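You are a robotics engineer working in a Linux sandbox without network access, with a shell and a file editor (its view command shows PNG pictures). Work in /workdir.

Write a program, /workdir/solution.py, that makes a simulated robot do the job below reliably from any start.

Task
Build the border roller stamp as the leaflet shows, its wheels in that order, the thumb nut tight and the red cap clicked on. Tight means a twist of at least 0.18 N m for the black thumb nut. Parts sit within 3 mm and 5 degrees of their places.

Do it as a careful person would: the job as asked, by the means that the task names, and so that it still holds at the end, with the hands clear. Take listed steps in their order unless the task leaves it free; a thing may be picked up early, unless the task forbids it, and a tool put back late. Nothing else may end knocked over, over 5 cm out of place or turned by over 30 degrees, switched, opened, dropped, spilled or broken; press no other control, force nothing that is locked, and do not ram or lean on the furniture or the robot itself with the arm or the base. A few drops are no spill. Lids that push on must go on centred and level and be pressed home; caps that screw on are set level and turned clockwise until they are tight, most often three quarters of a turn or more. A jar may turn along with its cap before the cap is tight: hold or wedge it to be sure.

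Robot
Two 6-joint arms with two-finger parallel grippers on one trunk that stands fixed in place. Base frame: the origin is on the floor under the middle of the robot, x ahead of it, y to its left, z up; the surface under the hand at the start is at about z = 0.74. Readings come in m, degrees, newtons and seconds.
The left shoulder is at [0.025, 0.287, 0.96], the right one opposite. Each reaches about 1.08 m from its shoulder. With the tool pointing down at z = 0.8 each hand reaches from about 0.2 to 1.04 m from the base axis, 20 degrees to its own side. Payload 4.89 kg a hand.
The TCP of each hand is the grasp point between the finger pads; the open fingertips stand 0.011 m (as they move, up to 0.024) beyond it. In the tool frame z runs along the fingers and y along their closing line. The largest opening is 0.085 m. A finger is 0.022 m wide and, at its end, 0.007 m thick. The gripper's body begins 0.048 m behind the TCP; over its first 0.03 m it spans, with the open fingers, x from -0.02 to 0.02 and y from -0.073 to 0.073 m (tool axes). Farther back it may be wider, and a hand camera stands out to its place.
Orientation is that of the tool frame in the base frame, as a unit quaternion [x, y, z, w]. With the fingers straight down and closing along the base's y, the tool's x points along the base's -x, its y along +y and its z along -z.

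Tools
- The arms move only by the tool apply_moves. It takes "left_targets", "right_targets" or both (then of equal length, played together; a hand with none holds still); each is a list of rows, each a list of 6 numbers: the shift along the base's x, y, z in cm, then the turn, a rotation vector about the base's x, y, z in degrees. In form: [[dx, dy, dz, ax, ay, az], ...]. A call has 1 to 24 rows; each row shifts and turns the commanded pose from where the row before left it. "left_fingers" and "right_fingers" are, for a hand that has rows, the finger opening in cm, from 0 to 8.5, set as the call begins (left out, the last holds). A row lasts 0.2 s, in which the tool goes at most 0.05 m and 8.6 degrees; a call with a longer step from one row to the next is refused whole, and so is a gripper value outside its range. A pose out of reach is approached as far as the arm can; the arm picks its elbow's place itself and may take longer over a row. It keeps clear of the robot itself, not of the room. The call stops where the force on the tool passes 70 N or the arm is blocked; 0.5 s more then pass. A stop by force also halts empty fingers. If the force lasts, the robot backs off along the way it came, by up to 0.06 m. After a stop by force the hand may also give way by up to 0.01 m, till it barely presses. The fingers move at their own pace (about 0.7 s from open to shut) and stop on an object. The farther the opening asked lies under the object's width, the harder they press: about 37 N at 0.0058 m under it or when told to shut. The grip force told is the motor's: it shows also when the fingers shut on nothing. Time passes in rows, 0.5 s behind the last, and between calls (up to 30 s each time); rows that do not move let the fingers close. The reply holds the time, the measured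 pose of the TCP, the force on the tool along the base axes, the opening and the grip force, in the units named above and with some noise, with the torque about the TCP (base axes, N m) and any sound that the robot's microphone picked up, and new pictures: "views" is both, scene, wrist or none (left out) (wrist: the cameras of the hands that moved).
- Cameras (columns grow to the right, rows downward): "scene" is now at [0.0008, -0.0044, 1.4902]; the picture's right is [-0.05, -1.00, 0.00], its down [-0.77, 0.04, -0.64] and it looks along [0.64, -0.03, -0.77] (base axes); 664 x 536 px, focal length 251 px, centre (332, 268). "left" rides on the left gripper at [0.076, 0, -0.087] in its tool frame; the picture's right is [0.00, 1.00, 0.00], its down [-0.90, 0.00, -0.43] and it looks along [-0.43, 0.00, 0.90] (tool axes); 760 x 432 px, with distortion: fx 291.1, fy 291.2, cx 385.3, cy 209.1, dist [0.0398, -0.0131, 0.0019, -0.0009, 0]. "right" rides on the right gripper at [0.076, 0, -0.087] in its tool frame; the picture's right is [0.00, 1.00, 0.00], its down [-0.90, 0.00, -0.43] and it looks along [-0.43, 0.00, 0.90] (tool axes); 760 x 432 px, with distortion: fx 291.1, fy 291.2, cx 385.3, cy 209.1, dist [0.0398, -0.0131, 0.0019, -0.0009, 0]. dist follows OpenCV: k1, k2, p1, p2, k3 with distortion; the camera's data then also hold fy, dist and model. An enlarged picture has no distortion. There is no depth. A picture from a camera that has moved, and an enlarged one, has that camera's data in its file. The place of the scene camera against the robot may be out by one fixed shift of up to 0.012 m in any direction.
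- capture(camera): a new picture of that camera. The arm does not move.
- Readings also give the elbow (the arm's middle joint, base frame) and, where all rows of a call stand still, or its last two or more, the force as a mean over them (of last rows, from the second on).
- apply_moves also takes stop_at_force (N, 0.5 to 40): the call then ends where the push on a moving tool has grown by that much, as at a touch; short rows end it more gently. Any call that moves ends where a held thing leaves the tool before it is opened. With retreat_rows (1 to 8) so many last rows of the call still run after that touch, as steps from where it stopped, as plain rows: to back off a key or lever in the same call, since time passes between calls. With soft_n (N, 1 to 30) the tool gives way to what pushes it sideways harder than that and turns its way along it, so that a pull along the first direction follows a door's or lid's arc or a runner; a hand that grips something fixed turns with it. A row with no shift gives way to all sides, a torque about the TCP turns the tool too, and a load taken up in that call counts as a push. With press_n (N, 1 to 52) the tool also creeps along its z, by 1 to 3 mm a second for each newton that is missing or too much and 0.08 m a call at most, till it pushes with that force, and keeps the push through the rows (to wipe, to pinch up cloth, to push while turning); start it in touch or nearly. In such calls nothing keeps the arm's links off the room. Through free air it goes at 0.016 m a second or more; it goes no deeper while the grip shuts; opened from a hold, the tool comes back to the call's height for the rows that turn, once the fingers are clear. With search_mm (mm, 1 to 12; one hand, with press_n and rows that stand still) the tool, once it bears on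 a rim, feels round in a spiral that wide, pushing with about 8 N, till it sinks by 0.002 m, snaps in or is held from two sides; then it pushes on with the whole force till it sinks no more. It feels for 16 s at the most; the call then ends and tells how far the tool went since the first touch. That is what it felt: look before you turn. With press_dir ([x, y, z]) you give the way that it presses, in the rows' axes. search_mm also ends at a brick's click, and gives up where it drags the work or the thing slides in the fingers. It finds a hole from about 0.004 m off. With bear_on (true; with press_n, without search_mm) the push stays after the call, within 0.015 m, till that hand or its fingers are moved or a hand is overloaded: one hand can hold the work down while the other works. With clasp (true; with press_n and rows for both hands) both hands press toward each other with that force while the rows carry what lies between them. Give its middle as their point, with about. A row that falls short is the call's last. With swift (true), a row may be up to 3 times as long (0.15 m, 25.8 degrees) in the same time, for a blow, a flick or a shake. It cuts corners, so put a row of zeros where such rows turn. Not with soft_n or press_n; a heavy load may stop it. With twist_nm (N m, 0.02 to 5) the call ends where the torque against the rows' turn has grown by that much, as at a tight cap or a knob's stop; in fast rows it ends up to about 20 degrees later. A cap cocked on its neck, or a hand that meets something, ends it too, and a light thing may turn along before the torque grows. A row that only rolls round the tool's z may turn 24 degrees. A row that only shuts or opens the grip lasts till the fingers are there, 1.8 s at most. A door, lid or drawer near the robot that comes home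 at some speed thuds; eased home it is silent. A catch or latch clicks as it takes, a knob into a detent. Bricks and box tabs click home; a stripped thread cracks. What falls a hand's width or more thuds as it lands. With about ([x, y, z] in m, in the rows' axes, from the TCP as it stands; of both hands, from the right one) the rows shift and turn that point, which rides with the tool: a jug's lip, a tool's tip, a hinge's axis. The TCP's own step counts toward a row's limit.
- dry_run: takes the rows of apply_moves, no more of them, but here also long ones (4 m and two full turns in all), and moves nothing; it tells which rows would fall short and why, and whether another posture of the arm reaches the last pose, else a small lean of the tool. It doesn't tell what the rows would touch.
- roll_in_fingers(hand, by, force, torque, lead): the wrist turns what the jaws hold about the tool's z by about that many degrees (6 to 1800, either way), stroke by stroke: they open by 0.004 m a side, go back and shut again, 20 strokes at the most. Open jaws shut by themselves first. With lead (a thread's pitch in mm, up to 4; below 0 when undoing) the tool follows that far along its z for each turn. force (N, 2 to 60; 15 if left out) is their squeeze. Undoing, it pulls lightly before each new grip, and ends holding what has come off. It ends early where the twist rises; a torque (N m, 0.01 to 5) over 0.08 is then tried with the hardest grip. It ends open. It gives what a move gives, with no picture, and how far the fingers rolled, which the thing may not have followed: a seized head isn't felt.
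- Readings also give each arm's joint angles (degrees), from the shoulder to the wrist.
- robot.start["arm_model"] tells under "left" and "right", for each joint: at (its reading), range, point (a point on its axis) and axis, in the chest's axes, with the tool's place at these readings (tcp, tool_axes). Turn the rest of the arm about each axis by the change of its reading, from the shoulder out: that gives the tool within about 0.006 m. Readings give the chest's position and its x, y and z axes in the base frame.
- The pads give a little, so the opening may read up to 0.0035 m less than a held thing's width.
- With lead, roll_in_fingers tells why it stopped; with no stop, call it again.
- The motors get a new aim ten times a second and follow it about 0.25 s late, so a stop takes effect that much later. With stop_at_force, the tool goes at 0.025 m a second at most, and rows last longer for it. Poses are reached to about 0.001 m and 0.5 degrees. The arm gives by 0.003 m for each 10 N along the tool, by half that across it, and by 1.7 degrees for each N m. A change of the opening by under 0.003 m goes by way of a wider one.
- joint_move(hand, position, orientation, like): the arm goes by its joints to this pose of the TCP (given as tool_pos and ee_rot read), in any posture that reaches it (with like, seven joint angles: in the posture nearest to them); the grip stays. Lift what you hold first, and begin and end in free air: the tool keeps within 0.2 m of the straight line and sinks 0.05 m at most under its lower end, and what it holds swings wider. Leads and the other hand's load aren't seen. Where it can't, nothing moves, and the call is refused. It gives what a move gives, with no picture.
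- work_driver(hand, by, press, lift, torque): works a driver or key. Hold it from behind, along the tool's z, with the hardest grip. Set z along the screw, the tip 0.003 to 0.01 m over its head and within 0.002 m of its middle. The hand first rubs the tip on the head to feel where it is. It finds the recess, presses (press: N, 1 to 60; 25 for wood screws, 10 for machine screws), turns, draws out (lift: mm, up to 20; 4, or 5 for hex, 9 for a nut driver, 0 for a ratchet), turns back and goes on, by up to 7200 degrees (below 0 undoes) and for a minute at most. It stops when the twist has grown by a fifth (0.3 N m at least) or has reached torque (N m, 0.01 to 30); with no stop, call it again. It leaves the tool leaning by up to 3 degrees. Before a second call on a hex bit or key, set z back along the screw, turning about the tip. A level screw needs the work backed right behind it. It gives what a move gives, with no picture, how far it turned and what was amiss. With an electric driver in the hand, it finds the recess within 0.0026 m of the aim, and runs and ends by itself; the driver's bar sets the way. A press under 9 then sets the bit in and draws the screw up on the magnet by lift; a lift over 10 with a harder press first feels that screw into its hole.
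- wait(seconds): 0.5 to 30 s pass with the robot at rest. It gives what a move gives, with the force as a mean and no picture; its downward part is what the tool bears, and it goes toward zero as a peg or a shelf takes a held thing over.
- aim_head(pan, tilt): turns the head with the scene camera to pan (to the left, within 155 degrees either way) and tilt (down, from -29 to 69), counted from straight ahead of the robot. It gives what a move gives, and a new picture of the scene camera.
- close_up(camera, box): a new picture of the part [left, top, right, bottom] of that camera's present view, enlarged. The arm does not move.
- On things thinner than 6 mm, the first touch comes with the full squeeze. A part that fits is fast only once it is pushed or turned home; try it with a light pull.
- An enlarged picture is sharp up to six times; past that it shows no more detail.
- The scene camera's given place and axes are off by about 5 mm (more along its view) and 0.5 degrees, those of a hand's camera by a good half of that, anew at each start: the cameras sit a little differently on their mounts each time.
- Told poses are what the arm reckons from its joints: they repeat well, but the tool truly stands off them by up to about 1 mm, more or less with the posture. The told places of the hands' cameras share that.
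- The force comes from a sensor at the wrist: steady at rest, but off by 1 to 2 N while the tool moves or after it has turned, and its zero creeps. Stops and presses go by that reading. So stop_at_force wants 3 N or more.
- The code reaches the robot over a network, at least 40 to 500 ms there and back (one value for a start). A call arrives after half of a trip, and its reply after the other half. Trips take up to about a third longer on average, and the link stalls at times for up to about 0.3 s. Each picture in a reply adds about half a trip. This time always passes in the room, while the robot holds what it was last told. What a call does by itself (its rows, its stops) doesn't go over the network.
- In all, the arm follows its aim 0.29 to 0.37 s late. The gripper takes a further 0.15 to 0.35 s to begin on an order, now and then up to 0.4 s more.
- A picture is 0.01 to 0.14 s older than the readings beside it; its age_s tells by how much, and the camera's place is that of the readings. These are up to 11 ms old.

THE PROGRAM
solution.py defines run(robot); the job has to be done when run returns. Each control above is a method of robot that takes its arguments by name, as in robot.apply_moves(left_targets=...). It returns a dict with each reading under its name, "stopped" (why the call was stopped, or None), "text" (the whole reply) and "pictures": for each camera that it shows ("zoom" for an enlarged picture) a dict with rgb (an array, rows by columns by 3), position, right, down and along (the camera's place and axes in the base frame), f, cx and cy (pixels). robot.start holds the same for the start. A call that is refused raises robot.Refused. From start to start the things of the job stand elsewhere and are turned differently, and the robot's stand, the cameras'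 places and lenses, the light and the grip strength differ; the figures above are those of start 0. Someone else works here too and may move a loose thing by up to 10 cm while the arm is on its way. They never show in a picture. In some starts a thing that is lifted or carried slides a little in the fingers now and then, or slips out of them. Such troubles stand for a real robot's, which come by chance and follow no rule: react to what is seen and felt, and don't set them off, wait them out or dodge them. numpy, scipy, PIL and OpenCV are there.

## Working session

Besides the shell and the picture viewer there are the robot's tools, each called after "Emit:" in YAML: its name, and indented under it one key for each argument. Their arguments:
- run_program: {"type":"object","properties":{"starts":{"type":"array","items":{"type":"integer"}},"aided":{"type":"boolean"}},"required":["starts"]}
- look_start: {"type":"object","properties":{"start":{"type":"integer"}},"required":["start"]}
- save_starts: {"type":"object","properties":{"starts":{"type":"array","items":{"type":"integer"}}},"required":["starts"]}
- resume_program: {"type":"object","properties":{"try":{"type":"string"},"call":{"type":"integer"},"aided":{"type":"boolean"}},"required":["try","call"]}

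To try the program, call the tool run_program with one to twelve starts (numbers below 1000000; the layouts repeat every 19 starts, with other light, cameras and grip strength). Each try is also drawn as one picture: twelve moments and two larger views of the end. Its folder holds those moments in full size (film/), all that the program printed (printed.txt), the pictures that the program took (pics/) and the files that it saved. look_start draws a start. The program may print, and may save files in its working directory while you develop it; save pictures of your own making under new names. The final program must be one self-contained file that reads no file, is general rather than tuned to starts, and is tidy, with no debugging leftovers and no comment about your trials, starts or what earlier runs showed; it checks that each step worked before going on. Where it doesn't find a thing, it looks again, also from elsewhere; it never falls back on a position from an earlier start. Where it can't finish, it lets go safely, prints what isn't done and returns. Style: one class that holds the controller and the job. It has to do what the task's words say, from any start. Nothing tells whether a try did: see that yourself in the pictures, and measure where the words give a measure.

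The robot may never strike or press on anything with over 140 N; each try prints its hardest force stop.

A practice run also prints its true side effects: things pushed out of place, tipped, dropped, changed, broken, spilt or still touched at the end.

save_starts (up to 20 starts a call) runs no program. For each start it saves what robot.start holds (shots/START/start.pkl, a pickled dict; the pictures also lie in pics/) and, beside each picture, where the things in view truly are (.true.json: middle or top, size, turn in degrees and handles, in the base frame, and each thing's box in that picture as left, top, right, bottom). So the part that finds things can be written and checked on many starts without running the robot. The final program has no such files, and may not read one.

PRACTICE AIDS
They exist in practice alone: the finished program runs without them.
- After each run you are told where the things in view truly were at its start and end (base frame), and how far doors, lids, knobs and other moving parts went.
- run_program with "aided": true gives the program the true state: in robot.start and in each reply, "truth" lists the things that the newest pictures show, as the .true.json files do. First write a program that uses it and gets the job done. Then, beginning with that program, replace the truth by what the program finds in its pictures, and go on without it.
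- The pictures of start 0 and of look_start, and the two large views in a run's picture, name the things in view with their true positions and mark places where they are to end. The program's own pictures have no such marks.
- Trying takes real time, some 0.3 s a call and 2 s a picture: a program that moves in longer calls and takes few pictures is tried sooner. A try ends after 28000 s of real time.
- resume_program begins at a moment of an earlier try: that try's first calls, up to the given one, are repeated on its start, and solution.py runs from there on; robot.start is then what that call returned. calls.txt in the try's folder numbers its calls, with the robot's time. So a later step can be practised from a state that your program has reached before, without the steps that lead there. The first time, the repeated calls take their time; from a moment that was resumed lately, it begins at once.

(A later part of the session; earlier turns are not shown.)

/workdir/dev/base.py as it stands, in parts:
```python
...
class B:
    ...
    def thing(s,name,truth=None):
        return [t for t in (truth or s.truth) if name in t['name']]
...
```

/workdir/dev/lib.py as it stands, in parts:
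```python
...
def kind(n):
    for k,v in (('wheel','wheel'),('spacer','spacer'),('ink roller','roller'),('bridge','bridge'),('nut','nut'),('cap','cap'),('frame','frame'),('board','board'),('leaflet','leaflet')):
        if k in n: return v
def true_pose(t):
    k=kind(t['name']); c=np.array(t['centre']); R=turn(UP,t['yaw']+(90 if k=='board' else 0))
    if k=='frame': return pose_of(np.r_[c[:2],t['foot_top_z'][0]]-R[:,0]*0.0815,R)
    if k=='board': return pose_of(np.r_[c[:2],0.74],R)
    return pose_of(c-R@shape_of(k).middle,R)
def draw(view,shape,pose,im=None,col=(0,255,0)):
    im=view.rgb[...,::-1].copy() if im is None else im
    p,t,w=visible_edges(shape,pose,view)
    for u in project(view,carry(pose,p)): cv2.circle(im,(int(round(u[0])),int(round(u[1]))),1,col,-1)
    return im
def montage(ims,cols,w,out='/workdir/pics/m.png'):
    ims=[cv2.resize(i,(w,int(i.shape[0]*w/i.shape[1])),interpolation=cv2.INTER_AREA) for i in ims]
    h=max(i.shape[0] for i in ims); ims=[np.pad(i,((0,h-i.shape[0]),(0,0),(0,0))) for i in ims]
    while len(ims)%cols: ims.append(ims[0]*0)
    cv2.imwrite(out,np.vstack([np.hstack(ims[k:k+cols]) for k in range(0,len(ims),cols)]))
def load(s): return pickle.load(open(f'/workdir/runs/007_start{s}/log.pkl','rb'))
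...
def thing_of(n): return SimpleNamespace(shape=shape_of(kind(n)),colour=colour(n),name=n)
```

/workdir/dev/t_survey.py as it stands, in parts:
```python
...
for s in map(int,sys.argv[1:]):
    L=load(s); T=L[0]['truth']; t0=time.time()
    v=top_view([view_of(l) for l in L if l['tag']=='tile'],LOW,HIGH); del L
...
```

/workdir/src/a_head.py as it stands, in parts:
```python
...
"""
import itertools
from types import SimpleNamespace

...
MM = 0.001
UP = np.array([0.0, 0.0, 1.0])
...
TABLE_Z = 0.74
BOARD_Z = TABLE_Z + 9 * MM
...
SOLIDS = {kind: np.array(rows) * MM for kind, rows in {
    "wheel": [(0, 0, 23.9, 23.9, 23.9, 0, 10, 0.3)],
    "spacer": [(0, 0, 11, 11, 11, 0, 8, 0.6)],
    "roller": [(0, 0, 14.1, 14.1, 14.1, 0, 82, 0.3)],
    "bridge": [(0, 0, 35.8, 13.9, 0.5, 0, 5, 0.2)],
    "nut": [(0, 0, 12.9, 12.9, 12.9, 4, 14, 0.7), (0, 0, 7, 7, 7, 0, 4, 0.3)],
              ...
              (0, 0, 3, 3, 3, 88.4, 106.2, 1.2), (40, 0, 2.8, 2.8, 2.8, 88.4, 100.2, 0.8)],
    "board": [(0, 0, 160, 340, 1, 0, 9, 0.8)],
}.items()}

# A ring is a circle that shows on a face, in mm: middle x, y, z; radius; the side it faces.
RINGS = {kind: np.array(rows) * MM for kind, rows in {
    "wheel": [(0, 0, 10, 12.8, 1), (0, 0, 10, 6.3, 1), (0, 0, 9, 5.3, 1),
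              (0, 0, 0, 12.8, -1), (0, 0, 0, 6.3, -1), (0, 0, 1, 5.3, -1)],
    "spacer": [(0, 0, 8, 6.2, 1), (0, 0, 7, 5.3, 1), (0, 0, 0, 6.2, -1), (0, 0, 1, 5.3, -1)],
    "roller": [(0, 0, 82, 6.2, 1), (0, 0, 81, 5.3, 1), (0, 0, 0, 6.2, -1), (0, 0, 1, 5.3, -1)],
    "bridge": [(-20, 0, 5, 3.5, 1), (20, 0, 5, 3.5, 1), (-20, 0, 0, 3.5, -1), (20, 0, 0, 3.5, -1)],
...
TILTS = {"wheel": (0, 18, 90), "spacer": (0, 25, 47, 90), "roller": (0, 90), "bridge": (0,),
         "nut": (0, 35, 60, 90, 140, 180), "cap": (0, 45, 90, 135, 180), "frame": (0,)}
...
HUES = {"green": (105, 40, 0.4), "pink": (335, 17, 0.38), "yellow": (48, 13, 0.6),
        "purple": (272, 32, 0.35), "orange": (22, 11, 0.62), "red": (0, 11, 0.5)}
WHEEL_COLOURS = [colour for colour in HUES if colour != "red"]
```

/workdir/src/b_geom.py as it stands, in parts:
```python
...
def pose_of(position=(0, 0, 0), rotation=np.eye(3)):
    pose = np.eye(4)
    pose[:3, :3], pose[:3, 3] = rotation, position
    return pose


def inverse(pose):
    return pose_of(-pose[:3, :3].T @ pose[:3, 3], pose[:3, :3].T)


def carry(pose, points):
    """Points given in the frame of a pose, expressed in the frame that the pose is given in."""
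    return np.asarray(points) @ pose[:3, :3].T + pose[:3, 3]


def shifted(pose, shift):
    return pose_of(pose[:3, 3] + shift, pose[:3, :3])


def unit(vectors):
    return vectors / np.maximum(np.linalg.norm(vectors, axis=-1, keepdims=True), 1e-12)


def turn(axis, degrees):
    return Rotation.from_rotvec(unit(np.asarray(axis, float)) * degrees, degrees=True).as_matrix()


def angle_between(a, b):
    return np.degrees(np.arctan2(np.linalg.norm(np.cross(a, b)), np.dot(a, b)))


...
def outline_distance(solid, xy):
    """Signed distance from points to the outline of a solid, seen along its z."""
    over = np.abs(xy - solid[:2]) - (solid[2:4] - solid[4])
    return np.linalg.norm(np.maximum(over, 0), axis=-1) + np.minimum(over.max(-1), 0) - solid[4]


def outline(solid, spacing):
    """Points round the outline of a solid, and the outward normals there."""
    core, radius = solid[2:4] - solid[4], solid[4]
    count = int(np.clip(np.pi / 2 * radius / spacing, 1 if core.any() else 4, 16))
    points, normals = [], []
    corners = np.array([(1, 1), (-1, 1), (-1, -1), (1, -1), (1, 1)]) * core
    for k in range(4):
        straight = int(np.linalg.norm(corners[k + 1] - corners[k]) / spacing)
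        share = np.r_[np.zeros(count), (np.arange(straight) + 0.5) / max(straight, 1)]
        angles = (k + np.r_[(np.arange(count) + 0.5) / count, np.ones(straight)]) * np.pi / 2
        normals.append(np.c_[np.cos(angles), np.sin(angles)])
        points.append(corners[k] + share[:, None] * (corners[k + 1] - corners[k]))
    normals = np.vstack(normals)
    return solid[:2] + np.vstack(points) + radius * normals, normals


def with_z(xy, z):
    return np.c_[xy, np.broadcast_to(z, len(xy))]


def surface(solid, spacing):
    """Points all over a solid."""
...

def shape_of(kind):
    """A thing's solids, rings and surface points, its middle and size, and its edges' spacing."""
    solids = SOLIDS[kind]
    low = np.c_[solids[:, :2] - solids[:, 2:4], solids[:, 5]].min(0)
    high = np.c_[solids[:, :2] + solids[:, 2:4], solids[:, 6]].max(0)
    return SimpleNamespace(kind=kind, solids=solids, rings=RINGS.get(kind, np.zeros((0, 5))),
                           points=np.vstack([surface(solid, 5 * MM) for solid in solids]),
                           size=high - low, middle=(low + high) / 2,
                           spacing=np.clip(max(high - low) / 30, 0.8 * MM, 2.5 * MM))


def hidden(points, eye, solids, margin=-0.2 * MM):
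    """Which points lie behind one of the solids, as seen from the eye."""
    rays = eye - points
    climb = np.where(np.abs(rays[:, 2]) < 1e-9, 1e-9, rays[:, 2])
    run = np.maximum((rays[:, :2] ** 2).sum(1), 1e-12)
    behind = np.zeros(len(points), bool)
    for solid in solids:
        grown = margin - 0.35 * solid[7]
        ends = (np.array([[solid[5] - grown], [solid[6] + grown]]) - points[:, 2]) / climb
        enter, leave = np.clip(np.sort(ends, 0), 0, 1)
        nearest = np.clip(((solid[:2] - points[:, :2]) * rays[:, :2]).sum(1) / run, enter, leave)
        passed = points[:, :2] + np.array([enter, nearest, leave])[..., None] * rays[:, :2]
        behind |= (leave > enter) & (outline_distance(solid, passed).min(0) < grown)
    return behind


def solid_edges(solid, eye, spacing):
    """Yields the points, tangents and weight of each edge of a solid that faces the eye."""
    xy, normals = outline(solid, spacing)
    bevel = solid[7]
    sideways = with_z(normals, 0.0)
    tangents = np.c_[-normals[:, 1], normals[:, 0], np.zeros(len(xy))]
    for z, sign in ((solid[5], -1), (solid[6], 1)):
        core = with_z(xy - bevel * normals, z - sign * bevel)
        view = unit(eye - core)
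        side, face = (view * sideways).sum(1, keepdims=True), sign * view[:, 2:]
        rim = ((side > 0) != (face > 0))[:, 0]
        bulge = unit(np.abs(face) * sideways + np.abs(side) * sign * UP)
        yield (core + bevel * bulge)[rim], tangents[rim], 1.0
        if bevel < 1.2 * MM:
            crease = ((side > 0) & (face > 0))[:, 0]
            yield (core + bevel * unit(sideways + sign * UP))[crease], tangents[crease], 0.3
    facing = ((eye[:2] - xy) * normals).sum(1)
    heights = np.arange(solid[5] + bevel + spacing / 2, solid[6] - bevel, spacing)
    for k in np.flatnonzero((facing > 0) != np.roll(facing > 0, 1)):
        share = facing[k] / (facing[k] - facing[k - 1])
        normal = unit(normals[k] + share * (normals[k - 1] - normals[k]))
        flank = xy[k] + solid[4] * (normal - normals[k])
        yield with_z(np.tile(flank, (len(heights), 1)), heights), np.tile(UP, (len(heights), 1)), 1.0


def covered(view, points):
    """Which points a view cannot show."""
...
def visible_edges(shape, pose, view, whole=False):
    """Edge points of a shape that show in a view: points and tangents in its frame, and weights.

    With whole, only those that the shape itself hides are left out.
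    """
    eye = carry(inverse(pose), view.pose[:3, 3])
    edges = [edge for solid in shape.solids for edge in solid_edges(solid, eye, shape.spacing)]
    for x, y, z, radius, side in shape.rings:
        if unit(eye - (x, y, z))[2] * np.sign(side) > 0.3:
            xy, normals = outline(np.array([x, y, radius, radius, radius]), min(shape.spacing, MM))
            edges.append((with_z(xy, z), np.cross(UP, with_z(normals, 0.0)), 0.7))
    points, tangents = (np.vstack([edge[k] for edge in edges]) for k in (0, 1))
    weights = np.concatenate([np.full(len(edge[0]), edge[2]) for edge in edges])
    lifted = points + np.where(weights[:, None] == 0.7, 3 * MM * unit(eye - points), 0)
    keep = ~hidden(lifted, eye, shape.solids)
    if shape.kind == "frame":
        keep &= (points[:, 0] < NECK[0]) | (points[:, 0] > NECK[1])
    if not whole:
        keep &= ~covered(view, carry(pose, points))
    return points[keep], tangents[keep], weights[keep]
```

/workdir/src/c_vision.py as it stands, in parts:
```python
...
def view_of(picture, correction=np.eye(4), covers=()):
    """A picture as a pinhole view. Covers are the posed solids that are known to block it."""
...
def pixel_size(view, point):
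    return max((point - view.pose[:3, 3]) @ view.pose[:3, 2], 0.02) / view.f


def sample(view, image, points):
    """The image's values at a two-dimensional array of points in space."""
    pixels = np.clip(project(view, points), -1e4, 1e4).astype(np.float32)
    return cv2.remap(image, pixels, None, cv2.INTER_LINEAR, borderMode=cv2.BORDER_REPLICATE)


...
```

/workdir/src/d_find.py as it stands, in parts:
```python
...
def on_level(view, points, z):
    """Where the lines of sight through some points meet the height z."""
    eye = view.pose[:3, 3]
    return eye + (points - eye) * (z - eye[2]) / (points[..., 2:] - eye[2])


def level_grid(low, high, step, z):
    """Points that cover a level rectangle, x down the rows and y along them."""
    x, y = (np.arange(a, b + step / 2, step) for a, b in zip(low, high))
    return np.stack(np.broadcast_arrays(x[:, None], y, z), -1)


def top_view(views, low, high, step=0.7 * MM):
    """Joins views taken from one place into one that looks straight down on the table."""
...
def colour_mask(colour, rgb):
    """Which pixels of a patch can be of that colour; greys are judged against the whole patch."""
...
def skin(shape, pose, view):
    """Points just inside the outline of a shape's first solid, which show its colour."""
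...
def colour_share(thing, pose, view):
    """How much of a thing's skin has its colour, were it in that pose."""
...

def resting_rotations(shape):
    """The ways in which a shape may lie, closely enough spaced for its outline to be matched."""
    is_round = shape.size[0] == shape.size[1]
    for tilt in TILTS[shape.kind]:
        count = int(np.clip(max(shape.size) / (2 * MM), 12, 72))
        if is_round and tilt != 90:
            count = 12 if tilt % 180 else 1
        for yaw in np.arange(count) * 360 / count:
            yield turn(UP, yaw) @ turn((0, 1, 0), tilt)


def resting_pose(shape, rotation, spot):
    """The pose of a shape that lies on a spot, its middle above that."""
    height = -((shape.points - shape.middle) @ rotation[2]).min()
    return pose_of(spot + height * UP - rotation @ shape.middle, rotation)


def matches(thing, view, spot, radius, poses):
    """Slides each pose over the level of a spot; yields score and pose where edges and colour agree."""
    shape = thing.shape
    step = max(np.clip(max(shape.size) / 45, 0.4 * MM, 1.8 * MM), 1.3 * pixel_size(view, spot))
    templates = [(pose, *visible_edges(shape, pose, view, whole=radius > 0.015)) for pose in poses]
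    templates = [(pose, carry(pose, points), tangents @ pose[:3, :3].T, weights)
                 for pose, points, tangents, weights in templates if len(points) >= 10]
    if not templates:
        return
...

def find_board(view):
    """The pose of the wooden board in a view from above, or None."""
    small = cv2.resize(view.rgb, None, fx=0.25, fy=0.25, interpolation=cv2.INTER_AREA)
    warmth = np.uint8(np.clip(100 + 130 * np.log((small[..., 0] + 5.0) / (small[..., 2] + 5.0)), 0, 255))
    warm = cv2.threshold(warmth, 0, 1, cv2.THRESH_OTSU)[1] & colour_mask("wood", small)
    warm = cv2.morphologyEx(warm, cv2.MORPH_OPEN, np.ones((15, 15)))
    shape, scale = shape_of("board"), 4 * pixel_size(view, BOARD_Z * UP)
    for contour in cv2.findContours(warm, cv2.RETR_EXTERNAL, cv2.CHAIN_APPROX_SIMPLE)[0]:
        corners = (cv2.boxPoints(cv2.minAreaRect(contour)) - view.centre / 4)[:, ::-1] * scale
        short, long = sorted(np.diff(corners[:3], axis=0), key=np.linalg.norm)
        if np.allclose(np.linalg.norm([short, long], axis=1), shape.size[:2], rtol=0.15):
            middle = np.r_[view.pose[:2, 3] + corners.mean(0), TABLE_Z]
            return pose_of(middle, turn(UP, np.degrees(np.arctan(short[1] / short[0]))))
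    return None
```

```bash
cd /workdir/dev; cat >> lib.py <<'E'
import json
def truth0(s):
    T={}
    for c in ('scene','left','right'):
        for t in json.load(open(f'/workdir/shots/{s}/pics/000_{c}.true.json'))['things']: T[t['name'],tuple(t['centre'])]=t
    return list(T.values())
E
python3 - <<'E'
from lib import *
for s in range(8):
    L=load(s); T=[]
    for t in [t for l in L[:8] for t in l['truth']]+truth0(s):
        if not any(u['name']==t['name'] and ('spacer' not in u['name'] or np.linalg.norm(np.subtract(u['centre'],t['centre']))<0.015) for u in T): T.append(t)
    print(s,len(T),[ (t['centre'],t['size'],t['yaw'],t['tilt'],t['foot_top_z']) for t in T if 'leaf' in t['name'] or 'board' in t['name']])
    pickle.dump((T,L[:8]),open(f'scene{s}.pkl','wb'))
E
sed -i "s/L=load(s); T=L\[0\]\['truth'\]/T,L=pickle.load(open(f'scene{s}.pkl','rb'))/" t_survey.py
export OMP_NUM_THREADS=1 OPENBLAS_NUM_THREADS=1; python3 t_survey.py 0 > /tmp/a & python3 t_survey.py 1 >/tmp/b; wait; cat /tmp/a /tmp/b
```

```text
0 15 [([0.699, -0.069, 0.748], [0.68, 0.32, 0.017], -89.0, 0, [0.74, 0.757])]
1 15 [([0.71, -0.015, 0.748], [0.68, 0.32, 0.017], -90.0, 0, [0.74, 0.757])]
2 15 [([0.76, -0.065, 0.748], [0.68, 0.32, 0.017], -90.0, 0, [0.74, 0.757])]
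3 16 [([0.61, 0.085, 0.748], [0.68, 0.32, 0.017], -90.0, 0, [0.74, 0.757]), ([0.884, 0.034, 0.873], [0.42, 0.193, 0.265], -91.0, 0, [0.74, 1.005])]
4 15 [([0.66, -0.065, 0.748], [0.68, 0.32, 0.017], -90.0, 0, [0.74, 0.757])]
5 15 [([0.76, -0.065, 0.748], [0.68, 0.32, 0.017], -90.0, 0, [0.74, 0.757])]
6 15 [([0.76, -0.015, 0.748], [0.68, 0.32, 0.017], -90.0, 0, [0.74, 0.757])]
7 15 [([0.66, -0.065, 0.748], [0.68, 0.32, 0.017], -90.0, 0, [0.74, 0.757])]
start 0 board err [-10.88  -8.21] 1.3018406313497084 0.9
  black ink roller     8.5s 0.92[11mm 1/0] 0.71L 0.66X 0.59X 0.59L 0.44X 0.40X
  black thumb nut      13.5s 0.87[10mm 2/0] 0.79L 0.77L 0.77X 0.72X 0.64X 0.61L
  green stamp wheel    4.5s 0.88[12mm 2/0] 0.88[12mm 2/0]
  orange stamp wheel   3.8s 0.88[13mm 2/0] 0.87[9mm 1/0]
  pink stamp wheel     3.8s 0.89[14mm 1/0] 0.58X 0.45X
  purple stamp wheel   4.0s 0.89[17mm 15/15] 0.37X
  red axle cap         3.3s 0.96[9mm 2/0] 0.78L 0.74L 0.55L 0.50L
  roller stamp frame   24.2s 0.79[14mm 3/4] 0.78[13mm 3/4] 0.74[7mm 3/4] 0.53[22mm 2/4] 0.51X 0.43X 0.40X
  steel bridge plate   6.9s 0.90[11mm 1/0] 0.63X 0.59L 0.58L 0.56L 0.55L 0.52L
  white spacer ring    10.3s 0.85[9mm 2/0] 0.84[10mm 2/0] 0.84L 0.84L 0.84[10mm 1/0] 0.84[9mm 2/0] 0.82L
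  yellow stamp wheel   4.5s 0.88[15mm 2/0]
start 1 board err [-11.69   2.03] 0.3311832566003446 1.0
  black ink roller     8.9s 0.92[9mm 0/0] 0.61X 0.60L 0.58L 0.58X 0.54X 0.53X
  black thumb nut      14.4s 0.85[5mm 86/90] 0.79L 0.71X 0.71X 0.70L 0.70L 0.68X
  green stamp wheel    3.3s 0.89[11mm 1/0] 0.89[11mm 1/0] 0.88[15mm 3/0] 0.43L 0.41X 0.38X
  orange stamp wheel   5.3s 0.89[7mm 0/0] 0.89[15mm 1/0]
  pink stamp wheel     4.0s 0.86[10mm 1/0] 0.56X
  purple stamp wheel   3.5s 0.89[11mm 0/0] 0.88[19mm 2/0] 0.42X 0.40X 0.38L
  red axle cap         3.7s 0.89[10mm 38/0] 0.89L 0.78L 0.54L
  roller stamp frame   28.3s 0.78[9mm 0/0] 0.71[8mm 2/0] 0.62X 0.54[26mm 4/0] 0.50X 0.48X 0.47X
  steel bridge plate   8.4s 0.90[7mm 2/0] 0.62L 0.56L 0.55L 0.53L 0.53L 0.52L
  white spacer ring    12.9s 0.85X 0.85[6mm 0/0] 0.84X 0.84[9mm 1/0] 0.82[9mm 1/0] 0.82L 0.81L
  yellow stamp wheel   3.3s 0.87[9mm 0/0] 0.86[9mm 0/0] 0.52[29mm 87/0]
```

View /workdir/pics/top1.png

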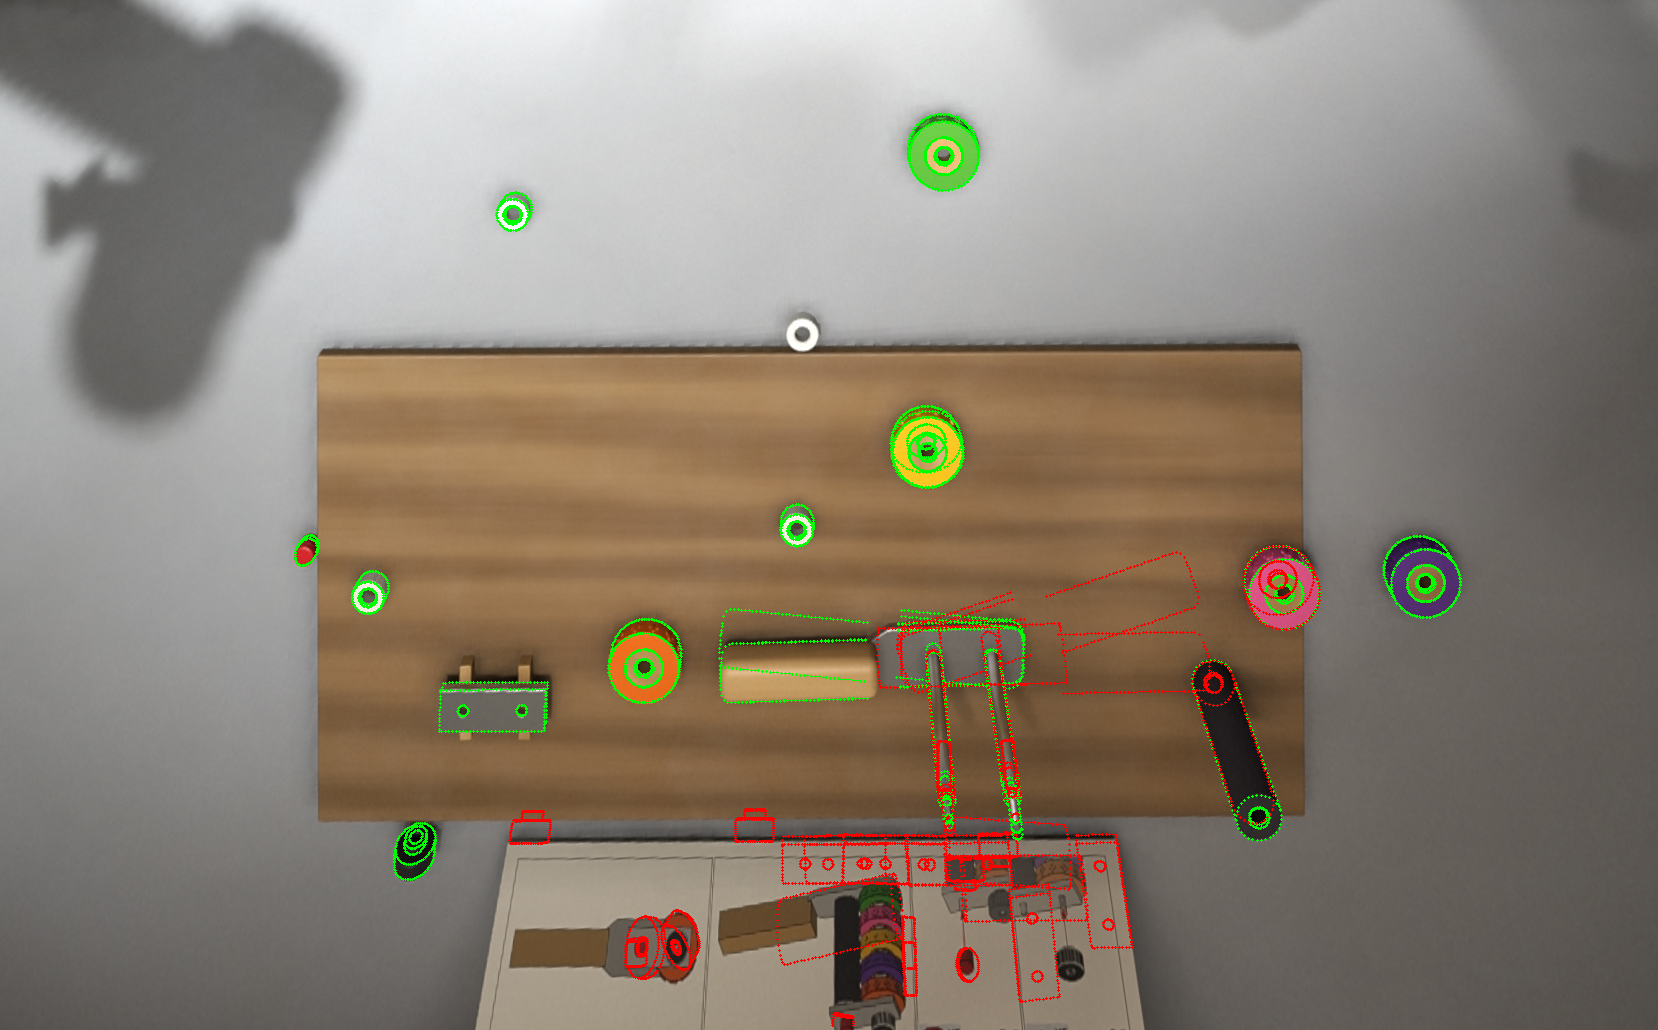

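```bash
cd /workdir/dev; export OMP_NUM_THREADS=1 OPENBLAS_NUM_THREADS=1; python3 -m cProfile -s cumtime t_survey.py 3 | head -48 | cut -c1-150
```

```text
start 3 board err [ 2.51 -3.66] -0.2557749978108491 1.0
  black ink roller     13.4s 0.93[8mm 0/0] 0.65[25mm 1/0] 0.62X 0.58L 0.58X 0.53L 0.53L
  black thumb nut      19.5s 0.89[7mm 1/0] 0.79L 0.78L 0.68X 0.64L 0.63L 0.61L
  green stamp wheel    4.5s 0.87[6mm 20/20] 0.87[7mm 20/20] 0.86[6mm 17/20] 0.33L
  orange stamp wheel   6.7s 0.90[7mm 1/0]
  pink stamp wheel     5.3s 0.87[6mm 0/0]
  purple stamp wheel   4.5s 0.90[7mm 1/0]
  red axle cap         5.5s 0.95[8mm 2/0] 0.85L 0.76L 0.67L 0.57L
  roller stamp frame   49.1s 0.83[8mm 0/0] 0.78[6mm 0/0] 0.59X 0.57X 0.57[25mm 4/0] 0.55[17mm 2/0] 0.51X
  steel bridge plate   9.7s 0.92[14mm 1/0] 0.70L 0.65L 0.61L 0.58L 0.56L 0.55L
  white spacer ring    14.1s 0.87[6mm 1/0] 0.86L 0.85[7mm 1/0] 0.85L 0.84[7mm 1/0] 0.84L 0.83[8mm 25/43]
  yellow stamp wheel   5.4s 0.88[8mm 3/0]
         56003467 function calls (55931851 primitive calls) in 139.197 seconds

   Ordered by: cumulative time

   ncalls  tottime  percall  cumtime  percall filename:lineno(function)
    514/1    0.004    0.000  139.198  139.198 {built-in method builtins.exec}
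        1    0.017    0.017  139.198  139.198 t_survey.py:1(<module>)
       11    0.084    0.008  137.394   12.490 d_find.py:133(scan)
    48094    2.485    0.000  125.418    0.003 d_find.py:81(matches)
    13786   71.215    0.005   71.215    0.005 {matchTemplate}
    15813    1.236    0.000   39.229    0.002 b_geom.py:149(visible_edges)
      110    0.015    0.000   38.416    0.349 d_find.py:118(search)
101881/80956    0.077    0.000   27.537    0.000 {built-in method builtins.sorted}
   228123    3.331    0.000   22.139    0.000 b_geom.py:115(solid_edges)
    68962    5.933    0.000   19.728    0.000 b_geom.py:59(outline)
  1176021   10.193    0.000   14.175    0.000 _index_tricks_impl.py:344(__getitem__)
      660    0.964    0.001   10.205    0.015 c_vision.py:58(fit)
    14446    0.201    0.000    6.388    0.000 d_find.py:46(skin)
    15813    1.782    0.000    6.379    0.000 b_geom.py:99(hidden)
   241561    0.393    0.000    5.580    0.000 b_geom.py:75(with_z)
   841069    4.954    0.000    4.954    0.000 {method 'reduce' of 'numpy.ufunc' objects}
     8577    0.046    0.000    4.896    0.001 c_vision.py:32(sample)
   670831    2.154    0.000    4.548    0.000 _linalg.py:2623(norm)
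    16552    4.025    0.000    4.028    0.000 c_vision.py:18(project)
   356665    1.182    0.000    3.571    0.000 b_geom.py:24(unit)
    34575    0.853    0.000    3.128    0.000 b_geom.py:53(outline_distance)
     1980    0.629    0.000    2.515    0.001 c_vision.py:38(edge_hits)
   241561    0.130    0.000    2.030    0.000 _stride_tricks_impl.py:367(broadcast_to)
   245680    1.229    0.000    1.949    0.000 _stride_tricks_impl.py:340(_broadcast_to)
   240822    0.236    0.000    1.928    0.000 fromnumeric.py:51(_wrapfunc)
    33913    0.515    0.000    1.663    0.000 numeric.py:1556(cross)
    82716    0.550    0.000    1.509    0.000 d_find.py:91(cells)
    52605    0.030    0.000    1.500    0.000 {method 'max' of 'numpy.ndarray' objects}
    52605    0.018    0.000    1.469    0.000 _methods.py:41(_amax)
   184686    0.617    0.000    1.449    0.000 shape_base.py:220(vstack)
       71    0.004    0.000    1.435    0.020 __init__.py:1(<module>)
```

```bash
cd /workdir/dev; cat > t_leaf.py <<'E'
from lib import *
ims=[]
for s in (3,0,1,5):
    T,L=pickle.load(open(f'scene{s}.pkl','rb')); v=view_of(L[7])
    tv=top_view([view_of(l) for l in L if l['tag']=='tile'],np.array([0.30,-0.58]),np.array([1.02,0.58])); b=find_board(tv)
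    b,q=fit(shape_of('board'),b,[tv],(0.1,0.1,3,10,10,0.1),8*MM); print(q)
    a=np.radians(33); foot=carry(b,[0.178,0,0]); up=b[:3,:3]@[np.sin(a),0,np.cos(a)]; ri=-b[:3,1]
    u=np.arange(-300,300,0.625)*MM; w=np.arange(350,-30,-0.625)*MM
    g=foot+u[None,:,None]*ri+w[:,None,None]*up
    im=np.clip(sample(v,v.rgb,g)[...,::-1]*1.4,0,255).astype(np.uint8).copy()
    for k in range(-300,300,50): cv2.line(im,(int((k+300)*1.6),0),(int((k+300)*1.6),10),(0,255,255)); cv2.putText(im,str(k),(int((k+300)*1.6),22),0,0.4,(0,255,255))
    for k in range(0,350,50): cv2.line(im,(0,int((350-k)*1.6)),(10,int((350-k)*1.6)),(0,255,255)); cv2.putText(im,str(k),(12,int((350-k)*1.6)),0,0.4,(0,255,255))
    ims.append(im)
montage(ims,2,960)
E
python3 t_leaf.py
```

```text
0.8502966468059475
0.6852509514685525
0.797164077676571
0.9240709463893174
```

View /workdir/pics/m.png

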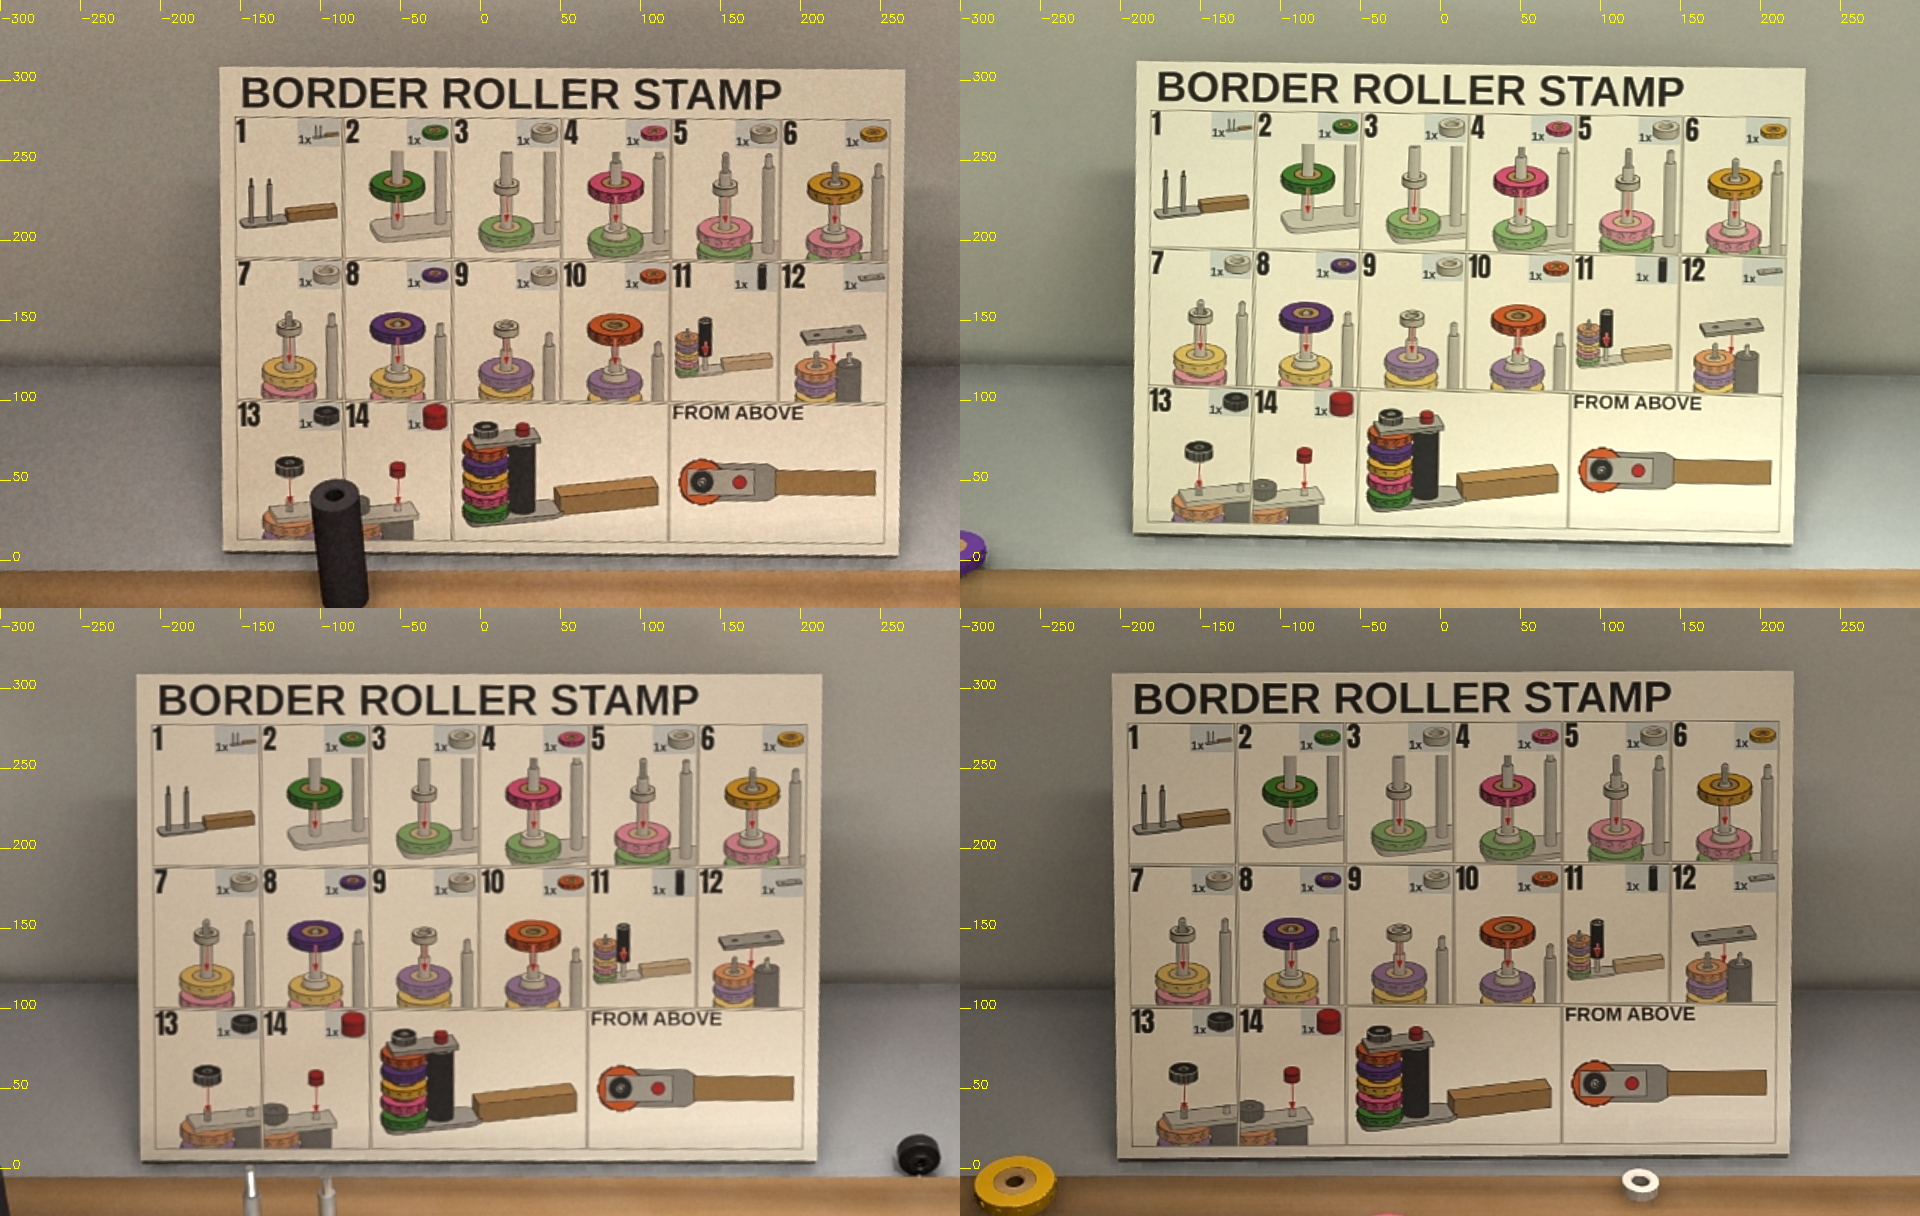

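```bash
cd /workdir && python3 - <<'E'
s=open('src/a_head.py').read()
s=s.replace('''    "board": [(0, 0, 160, 340, 1, 0, 9, 0.8)],
''','''    "board": [(0, 0, 160, 340, 1, 0, 9, 0.8)],
    "leaflet": [(0, 0, 210, 148.5, 0.5, -3, 0, 0.2)],
''').replace('import itertools\n','import functools\nimport itertools\n')
open('src/a_head.py','w').write(s)

s=open('src/b_geom.py').read()
s=s.replace('''    """Points round the outline of a solid, and the outward normals there."""
    core, radius = solid[2:4] - solid[4], solid[4]
''','''    """Points round the outline of a solid, and the outward normals there."""
    xy, normals = rounded_rectangle(*solid[2:5], spacing)
    return solid[:2] + xy, normals


@functools.lru_cache(maxsize=None)
def rounded_rectangle(half_length, half_width, radius, spacing):
    core = np.array([half_length, half_width]) - radius
''').replace("return solid[:2] + np.vstack(points) + radius * normals, normals","return np.vstack(points) + radius * normals, normals")
s=s.replace('''    return np.c_[xy, np.broadcast_to(z, len(xy))]''','''    points = np.empty((len(xy), 3))
    points[:, :2], points[:, 2] = xy, z
    return points''')
a=s.index('def shape_of'); b=s.index('def hidden')
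s=s[:a]+'''def shape_of(kind, mounted=()):
    """A thing's solids, rings and surface points, with those of the parts that are mounted on it."""
    solids, rings = SOLIDS[kind], RINGS.get(kind, np.zeros((0, 5)))
    for part in mounted:
        x, _, z = part.seat
        solids = np.vstack([solids, part.shape.solids + (x, 0, 0, 0, 0, z, z, 0)])
        rings = np.vstack([rings, part.shape.rings + (x, 0, z, 0, 0)])
    low = np.c_[solids[:, :2] - solids[:, 2:4], solids[:, 5]].min(0)
    high = np.c_[solids[:, :2] + solids[:, 2:4], solids[:, 6]].max(0)
    spacing = np.clip(max(high - low) / 30, 0.8 * MM, 2.5 * MM)
    return SimpleNamespace(kind=kind, solids=solids, rings=rings, spacing=spacing,
                           points=np.vstack([surface(solid, 3 * spacing) for solid in solids]),
                           size=high - low, middle=(low + high) / 2)


'''+s[b:]
s=s.replace("tangents = np.c_[-normals[:, 1], normals[:, 0], np.zeros(len(xy))]","tangents = with_z(normals[:, ::-1] * (-1, 1), 0.0)")
s=s.replace("np.cross(UP, with_z(normals, 0.0)), 0.7","with_z(normals[:, ::-1] * (-1, 1), 0.0), 0.7")
open('src/b_geom.py','w').write(s)

s=open('src/d_find.py').read()
a=s.index('def matches'); b=s.index('def find_board')
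s=s[:a]+'''def edge_layers(view, grid, colour):
    """At each point of a level grid: an edge's doubled direction as x and y, and if it has a colour."""
    step = grid[1, 0, 0] - grid[0, 0, 0]
    tone = np.mean([sample(view, view.tone, grid + (x, y, 0)) for x, y
                    in itertools.product((-step / 4, step / 4), repeat=2)], axis=0)
    down, along = (cv2.Sobel(tone, -1, *order, scale=1 / 8) for order in ((0, 1), (1, 0)))
    edges = ((down + 1j * along) ** 2).sum(2)
    edges /= np.abs(edges) + 0.05 ** 2
    sparse = grid[::3, ::3]
    blind = covered(view, sparse.reshape(-1, 3)).reshape(sparse.shape[:2])
    clear = cv2.resize(blind.astype(np.float32), grid.shape[1::-1]) == 0
    coloured = colour_mask(colour, sample(view, view.rgb, grid))
    return np.float32(np.dstack([edges.real, edges.imag, coloured]) * clear[..., None])


def matches(thing, view, spot, radius, fineness):
    """Slides a thing round a spot in each way that it may lie; yields the best scores and poses."""
    shape = thing.shape
    step = max(min(max(shape.size), 0.08) / fineness, 1.3 * pixel_size(view, spot), radius / 70)
    poses = [resting_pose(shape, rotation, spot) for rotation in resting_rotations(shape, fineness)]

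    def cells(points):
        return (on_level(view, points, spot[2]) - spot)[:, :2] / step

    half = int(max(np.abs(cells(carry(pose, shape.points))).max() for pose in poses)) + 4
    slide = int(radius / step) + 1
    reach = (half + slide) * step
    layers = edge_layers(view, level_grid(spot[:2] - reach, spot[:2] + reach, step, spot[2]), thing.colour)
    if (np.linalg.norm(layers[..., :2], axis=2) * layers[..., 2] > 0.4).sum() < 12:
        return
    for pose in poses:
        points, tangents, weights = visible_edges(shape, pose, view, whole=True)
        edge, inside = cells(carry(pose, points)), cells(skin(shape, pose, view))
        across = -(unit(cells(carry(pose, points + MM * tangents)) - edge) @ (1, 1j)) ** 2
        across *= weights / weights.sum()
        template = np.zeros((2 * half + 1, 2 * half + 1, 3), np.float32)
        for layer, (where, values) in enumerate(((edge, across.real), (edge, across.imag),
                                                 (inside, 0.4 / len(inside)))):
            np.add.at(template[..., layer], tuple(np.rint(where.T + half).astype(int)), values)
        scores = cv2.matchTemplate(layers, template, cv2.TM_CCORR)
        peaks = np.argwhere(scores == cv2.dilate(scores, np.ones((15, 15))))
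        for peak in peaks[np.argsort(-scores[tuple(peaks.T)])[:3]]:
            yield scores[tuple(peak)], shifted(pose, np.r_[(peak - slide) * step, 0])


def plausibility(thing, pose, view):
    """From 0 to 1: whether enough of a thing would show in that pose, and in its own colour."""
    shown, whole = (visible_edges(thing.shape, pose, view, whole)[2].sum() for whole in (False, True))
    return min(1.0, shown / whole / 0.5) * min(1.0, colour_share(thing, pose, view) / 0.5)


def search(thing, views, spot, radius):
    """The best pose of a thing that lies near a spot, and how well the views support it."""
    found = sorted(matches(thing, views[0], spot, radius, 45), key=lambda match: -match[0])
    level = [match for match in found if match[1][2, 2] > 0.99]
    best = None, 0.0
    for _, pose in level[:1] + found[:5]:
        reach = min(max(thing.shape.size) / 12, 5 * MM)
        pose, support = fit(thing.shape, pose, views, (8, 8, 8, 6, 6, 5), reach)
        support *= plausibility(thing, pose, views[0])
        if support > best[1] + 0.01:
            best = pose, support
    return best


def likely_spots(thing, view, low, high):
    """Yields the places in a level rectangle where a view may show such a thing, the best first."""
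    radius = 0.12 * (view.pose[2, 3] - TABLE_Z)
    middles = level_grid(low + radius, high, 2 * radius, BOARD_Z).reshape(-1, 3)
    found = [match for spot in middles for match in matches(thing, view, spot, radius, 22)]
    given = []
    for _, pose in sorted(found, key=lambda match: -match[0]):
        xy = carry(pose, thing.shape.middle)[:2]
        if all(np.linalg.norm(xy - other) > 0.018 for other in given):
            given.append(xy)
            yield xy


'''+s[b:]
s=s.replace('def resting_rotations(shape):','def resting_rotations(shape, fineness):')
s=s.replace('''        count = int(np.clip(max(shape.size) / (2 * MM), 12, 72))
        if is_round and tilt != 90:
            count = 12 if tilt % 180 else 1
''','''        count = int(fineness * np.clip(max(shape.size) / 0.09, 0.3, 2))
        if is_round and tilt != 90:
            count = int(0.3 * fineness) if tilt % 180 else 1
''')
s=s.replace('''            return pose_of(middle, turn(UP, np.degrees(np.arctan(short[1] / short[0]))))
''','''            pose = pose_of(middle, turn(UP, np.degrees(np.arctan(short[1] / short[0]))))
            return fit(shape, pose, [view], (0.01, 0.01, 3, 10, 10, 0.01), 10 * MM)[0]
''')
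s+='''

def find_leaflet(view, board):
    """The pose of the leaflet that leans behind the board, and how well the view supports it."""
    shape = shape_of("leaflet")
    rotation = board[:3, :3] @ turn(UP, -90) @ turn((1, 0, 0), 60)
    spots = carry(board, level_grid((0.24, -0.15), (0.30, 0.15), 0.03, 0.0).reshape(-1, 3))
    return max((fit(shape, resting_pose(shape, rotation, spot), [view], (1, 2, 3, 20, 20, 8), 20 * MM)
                for spot in spots), key=lambda result: result[1])


def read_wheel_order(view, leaflet):
    """The wheels' colours in the leaflet's steps 2, 4, 6, 8 and 10, or None if they are unclear."""
    def print_at(x, y, half_width, half_height):
        grid = level_grid((x - half_width, y - half_height), (x + half_width, y + half_height), 1, 0)
        return sample(view, view.rgb, carry(leaflet, grid * MM)).reshape(-1, 3)

    paper = np.median(print_at(0, 0, 200, 140), axis=0)
    hues = []
    for row, column in (divmod(step - 1, 6) for step in (2, 4, 6, 8, 10)):
        icon = print_at(-146 + 67 * column, 108 - 86 * row, 11, 8) / paper
        vivid = icon[np.ptp(icon, axis=1) > 0.4 * icon.max(1)]
        if len(vivid) < 25:
            return None
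        hues.append(cv2.cvtColor(np.float32([[np.median(vivid, axis=0)]]), cv2.COLOR_RGB2HSV)[0, 0, 0])

    def misfit(order):
        return np.linalg.norm([(hue - HUES[colour][0] + 180) % 360 - 180
                               for hue, colour in zip(hues, order)])

    order = min(itertools.permutations(WHEEL_COLOURS), key=misfit)
    return order if misfit(order) < 50 else None
'''
open('src/d_find.py','w').write(s)
E
cat > dev/t_survey.py <<'E'
from lib import *
LOW,HIGH=np.array([0.30,-0.58]),np.array([1.02,0.58])
for s in map(int,sys.argv[1:]):
    T,L=pickle.load(open(f'scene{s}.pkl','rb')); t0=time.time()
    v=top_view([view_of(l) for l in L if l['tag']=='tile'],LOW,HIGH)
    b=find_board(v); tb=true_pose([t for t in T if 'board' in t['name']][0])
    lv=view_of(L[7]); lf,q=find_leaflet(lv,b); o=read_wheel_order(lv,lf)
    print('start',s,'board err',(b-tb)[:2,3]/MM,'leaf %.2f'%q,(inverse(b)@lf)[:3,3]/MM,'%.1f'%angle_between(lf[:3,1],UP),o and ''.join(c[0] for c in o),round(time.time()-t0,1))
    v.covers=[(lf,SOLIDS['leaflet'])]
    g=lambda xy: BOARD_Z if outline_distance(SOLIDS['board'][0],carry(inverse(b),np.r_[xy,0])[:2])<0 else TABLE_Z
    im=v.rgb[...,::-1].copy(); line=[]
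    for n in sorted({t['name'] for t in T if kind(t['name']) in TILTS},key=lambda n:-max(shape_of(kind(n)).size)):
        th=thing_of(n); t0=time.time(); cnt=4 if 'spacer' in n else 1
        R=[search(th,[v],np.r_[xy,g(xy)],0.012) for xy in itertools.islice(likely_spots(th,v,LOW,HIGH),cnt+2)]; o=[]
        R=sorted([r for r in R if r[1]>0],key=lambda r:-r[1])
        for p,q in R:
            c=carry(p,th.shape.middle); t=min((t for t in T if t['name']==n),key=lambda t:np.linalg.norm(c-t['centre']))
            d=np.linalg.norm(c-t['centre']); a=angle_between(p[:3,2],UP)
            o.append(f"{q:.2f}"+((f"[{a:.0f}/{t['tilt']}]" if abs(a-t['tilt'])>5 else '') if d<0.025 else 'X'))
        for p,q in R[:cnt]: draw(v,th.shape,p,im); v.covers.append((p,th.shape.solids))
        line.append(f"{n.split()[0][:3] if 'wheel' in n else kind(n)} {time.time()-t0:.0f}s "+' '.join(o))
    print('   ',' | '.join(line))
    cv2.imwrite(f'/workdir/pics/top{s}.png',im)
E
cd dev; export OMP_NUM_THREADS=1 OPENBLAS_NUM_THREADS=1; time (python3 t_survey.py 0 1 2 3 > /tmp/a & python3 t_survey.py 4 5 6 7 >/tmp/b; wait); cat /tmp/a /tmp/b
```

```text
start 0 board err [-9.85 -3.32] leaf 0.77 [ 264.78 -158.27  132.95] 30.1 None 1.8
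    frame 10s 0.81 0.40X 0.37X | roller 2s 0.92 0.60X 0.31X | bridge 2s 0.65X 0.59X 0.35X | gre 1s 0.88 | pin 1s 0.88 0.51 | ora 1s 0.88 0.87 | pur 1s 0.89 | yel 2s 0.86 | nut 4s 0.88 0.74X 0.57X | spacer 4s 0.84 0.84 0.84 0.84 0.83X 0.65X | cap 2s 0.95 0.48X
start 1 board err [-7.85  0.96] leaf 0.89 [269.76  -2.88 132.3 ] 30.1 gpypo 1.8
    frame 13s 0.78 0.78 0.62X | roller 3s 0.92 0.57X 0.46X | bridge 2s 0.45X 0.43X 0.36X | gre 1s 0.90 | pin 1s 0.86 0.86 | ora 2s 0.89 | pur 1s 0.89 0.89 0.36X | yel 1s 0.86 | nut 5s 0.85 0.71X 0.71X | spacer 4s 0.85 0.84 0.82 0.82X 0.81 0.67X | cap 2s 0.89[37/0]
start 2 board err [ 1.   -2.97] leaf 0.77 [272.21 166.99 124.85] 30.3 None 1.5
    frame 10s 0.84 0.64X 0.41X | roller 2s 0.93 0.59 0.47X | bridge 2s 0.90 0.44X 0.38X | gre 1s 0.90 | pin 1s 0.33 | ora 2s 0.89 | pur 1s 0.90 0.44X | yel 1s 0.90 0.61X 0.38X | nut 5s 0.86 0.68X 0.60X | spacer 4s 0.86 0.85 0.84 0.83 0.65X 0.58X | cap 2s 0.96 0.67[137/0]
start 3 board err [ 6.18 -3.43] leaf 0.82 [264.77 -44.46 124.  ] 31.1 gpypo 1.4
    frame 13s 0.83 0.83 0.60X | roller 3s 0.93 0.55X 0.12X | bridge 2s 0.92 0.49X 0.42X | gre 1s 0.87 | pin 1s 0.87 | ora 2s 0.90 | pur 1s 0.90 0.90 | yel 2s 0.88 0.66[86/0] 0.44X | nut 6s 0.89 0.62X 0.61X | spacer 5s 0.87 0.85 0.84 0.83[25/43] 0.76X 0.73X | cap 2s 0.95
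start 4 board err [-14.56   0.08] leaf 0.75 [ 247.76 -145.88  134.03] 30.4 None 1.9
    frame 12s 0.85 0.63X 0.63X | roller 3s 0.92 0.72[7/0] 0.63X | bridge 2s 0.90 0.61X 0.38X | gre 1s  | pin 1s 0.89 | ora 2s 0.88 0.02X | pur 1s 0.91 0.91 | yel 2s 0.86 0.25X | nut 6s 0.82 0.72X 0.72X | spacer 6s 0.86 0.85 0.85 0.85 0.81X 0.78X | cap 2s 0.92 0.67X 0.52X
start 5 board err [11.22 -8.81] leaf 0.82 [273.45 -13.29 122.13] 29.5 gpypo 1.8
    frame 10s 0.86 0.63X 0.42X | roller 2s 0.92 0.61X 0.59X | bridge 2s 0.89X 0.44X 0.38X | gre 1s 0.90 | pin 1s 0.89 0.89 | ora 2s 0.89 0.03X | pur 1s 0.90 0.90 0.44X | yel 2s 0.86 0.86 0.86 | nut 4s 0.89 0.59X 0.57X | spacer 4s 0.87 0.86 0.83 0.82 0.81X 0.61X | cap 1s 0.94
start 6 board err [ 7.55 15.98] leaf 0.92 [275.55  -6.95 126.48] 30.0 gpypo 1.5
    frame 11s 0.87 0.48X 0.46X | roller 2s 0.91 0.65X 0.21X | bridge 1s 0.87 0.37X 0.30X | gre 1s 0.88 | pin 1s 0.90 0.89 0.02X | ora 2s 0.84 0.02X 0.01X | pur 2s 0.87 0.50[18/12] | yel 2s 0.82 0.81 0.45X | nut 5s 0.78[56/0] 0.75X 0.65X | spacer 4s 0.85 0.83 0.83 0.82X 0.82 0.76X | cap 1s 0.93
start 7 board err [ 0.63 18.95] leaf 0.77 [275.76  -3.02 128.43] 31.3 gpypo 1.6
    frame 13s 0.81 0.62X 0.39X | roller 2s 0.94 0.53X 0.44X | bridge 2s 0.91 0.42X 0.40X | gre 1s 0.89 | pin 2s 0.91 0.49X | ora 2s 0.90 0.01X | pur 1s 0.91 | yel 1s 0.88 0.86 | nut 4s 0.87 0.64X 0.59X | spacer 5s 0.86 0.86 0.85 0.85 0.78X 0.78X | cap 2s 0.96
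real	2m22.690s
user	4m38.564s
sys	0m1.813s
```

```bash
cd /workdir/dev; python3 - <<'E'
from lib import *
montage([cv2.imread(f'/workdir/pics/top{s}.png') for s in (0,2,4,6)],2,960)
E
```

```text
(no output)
```

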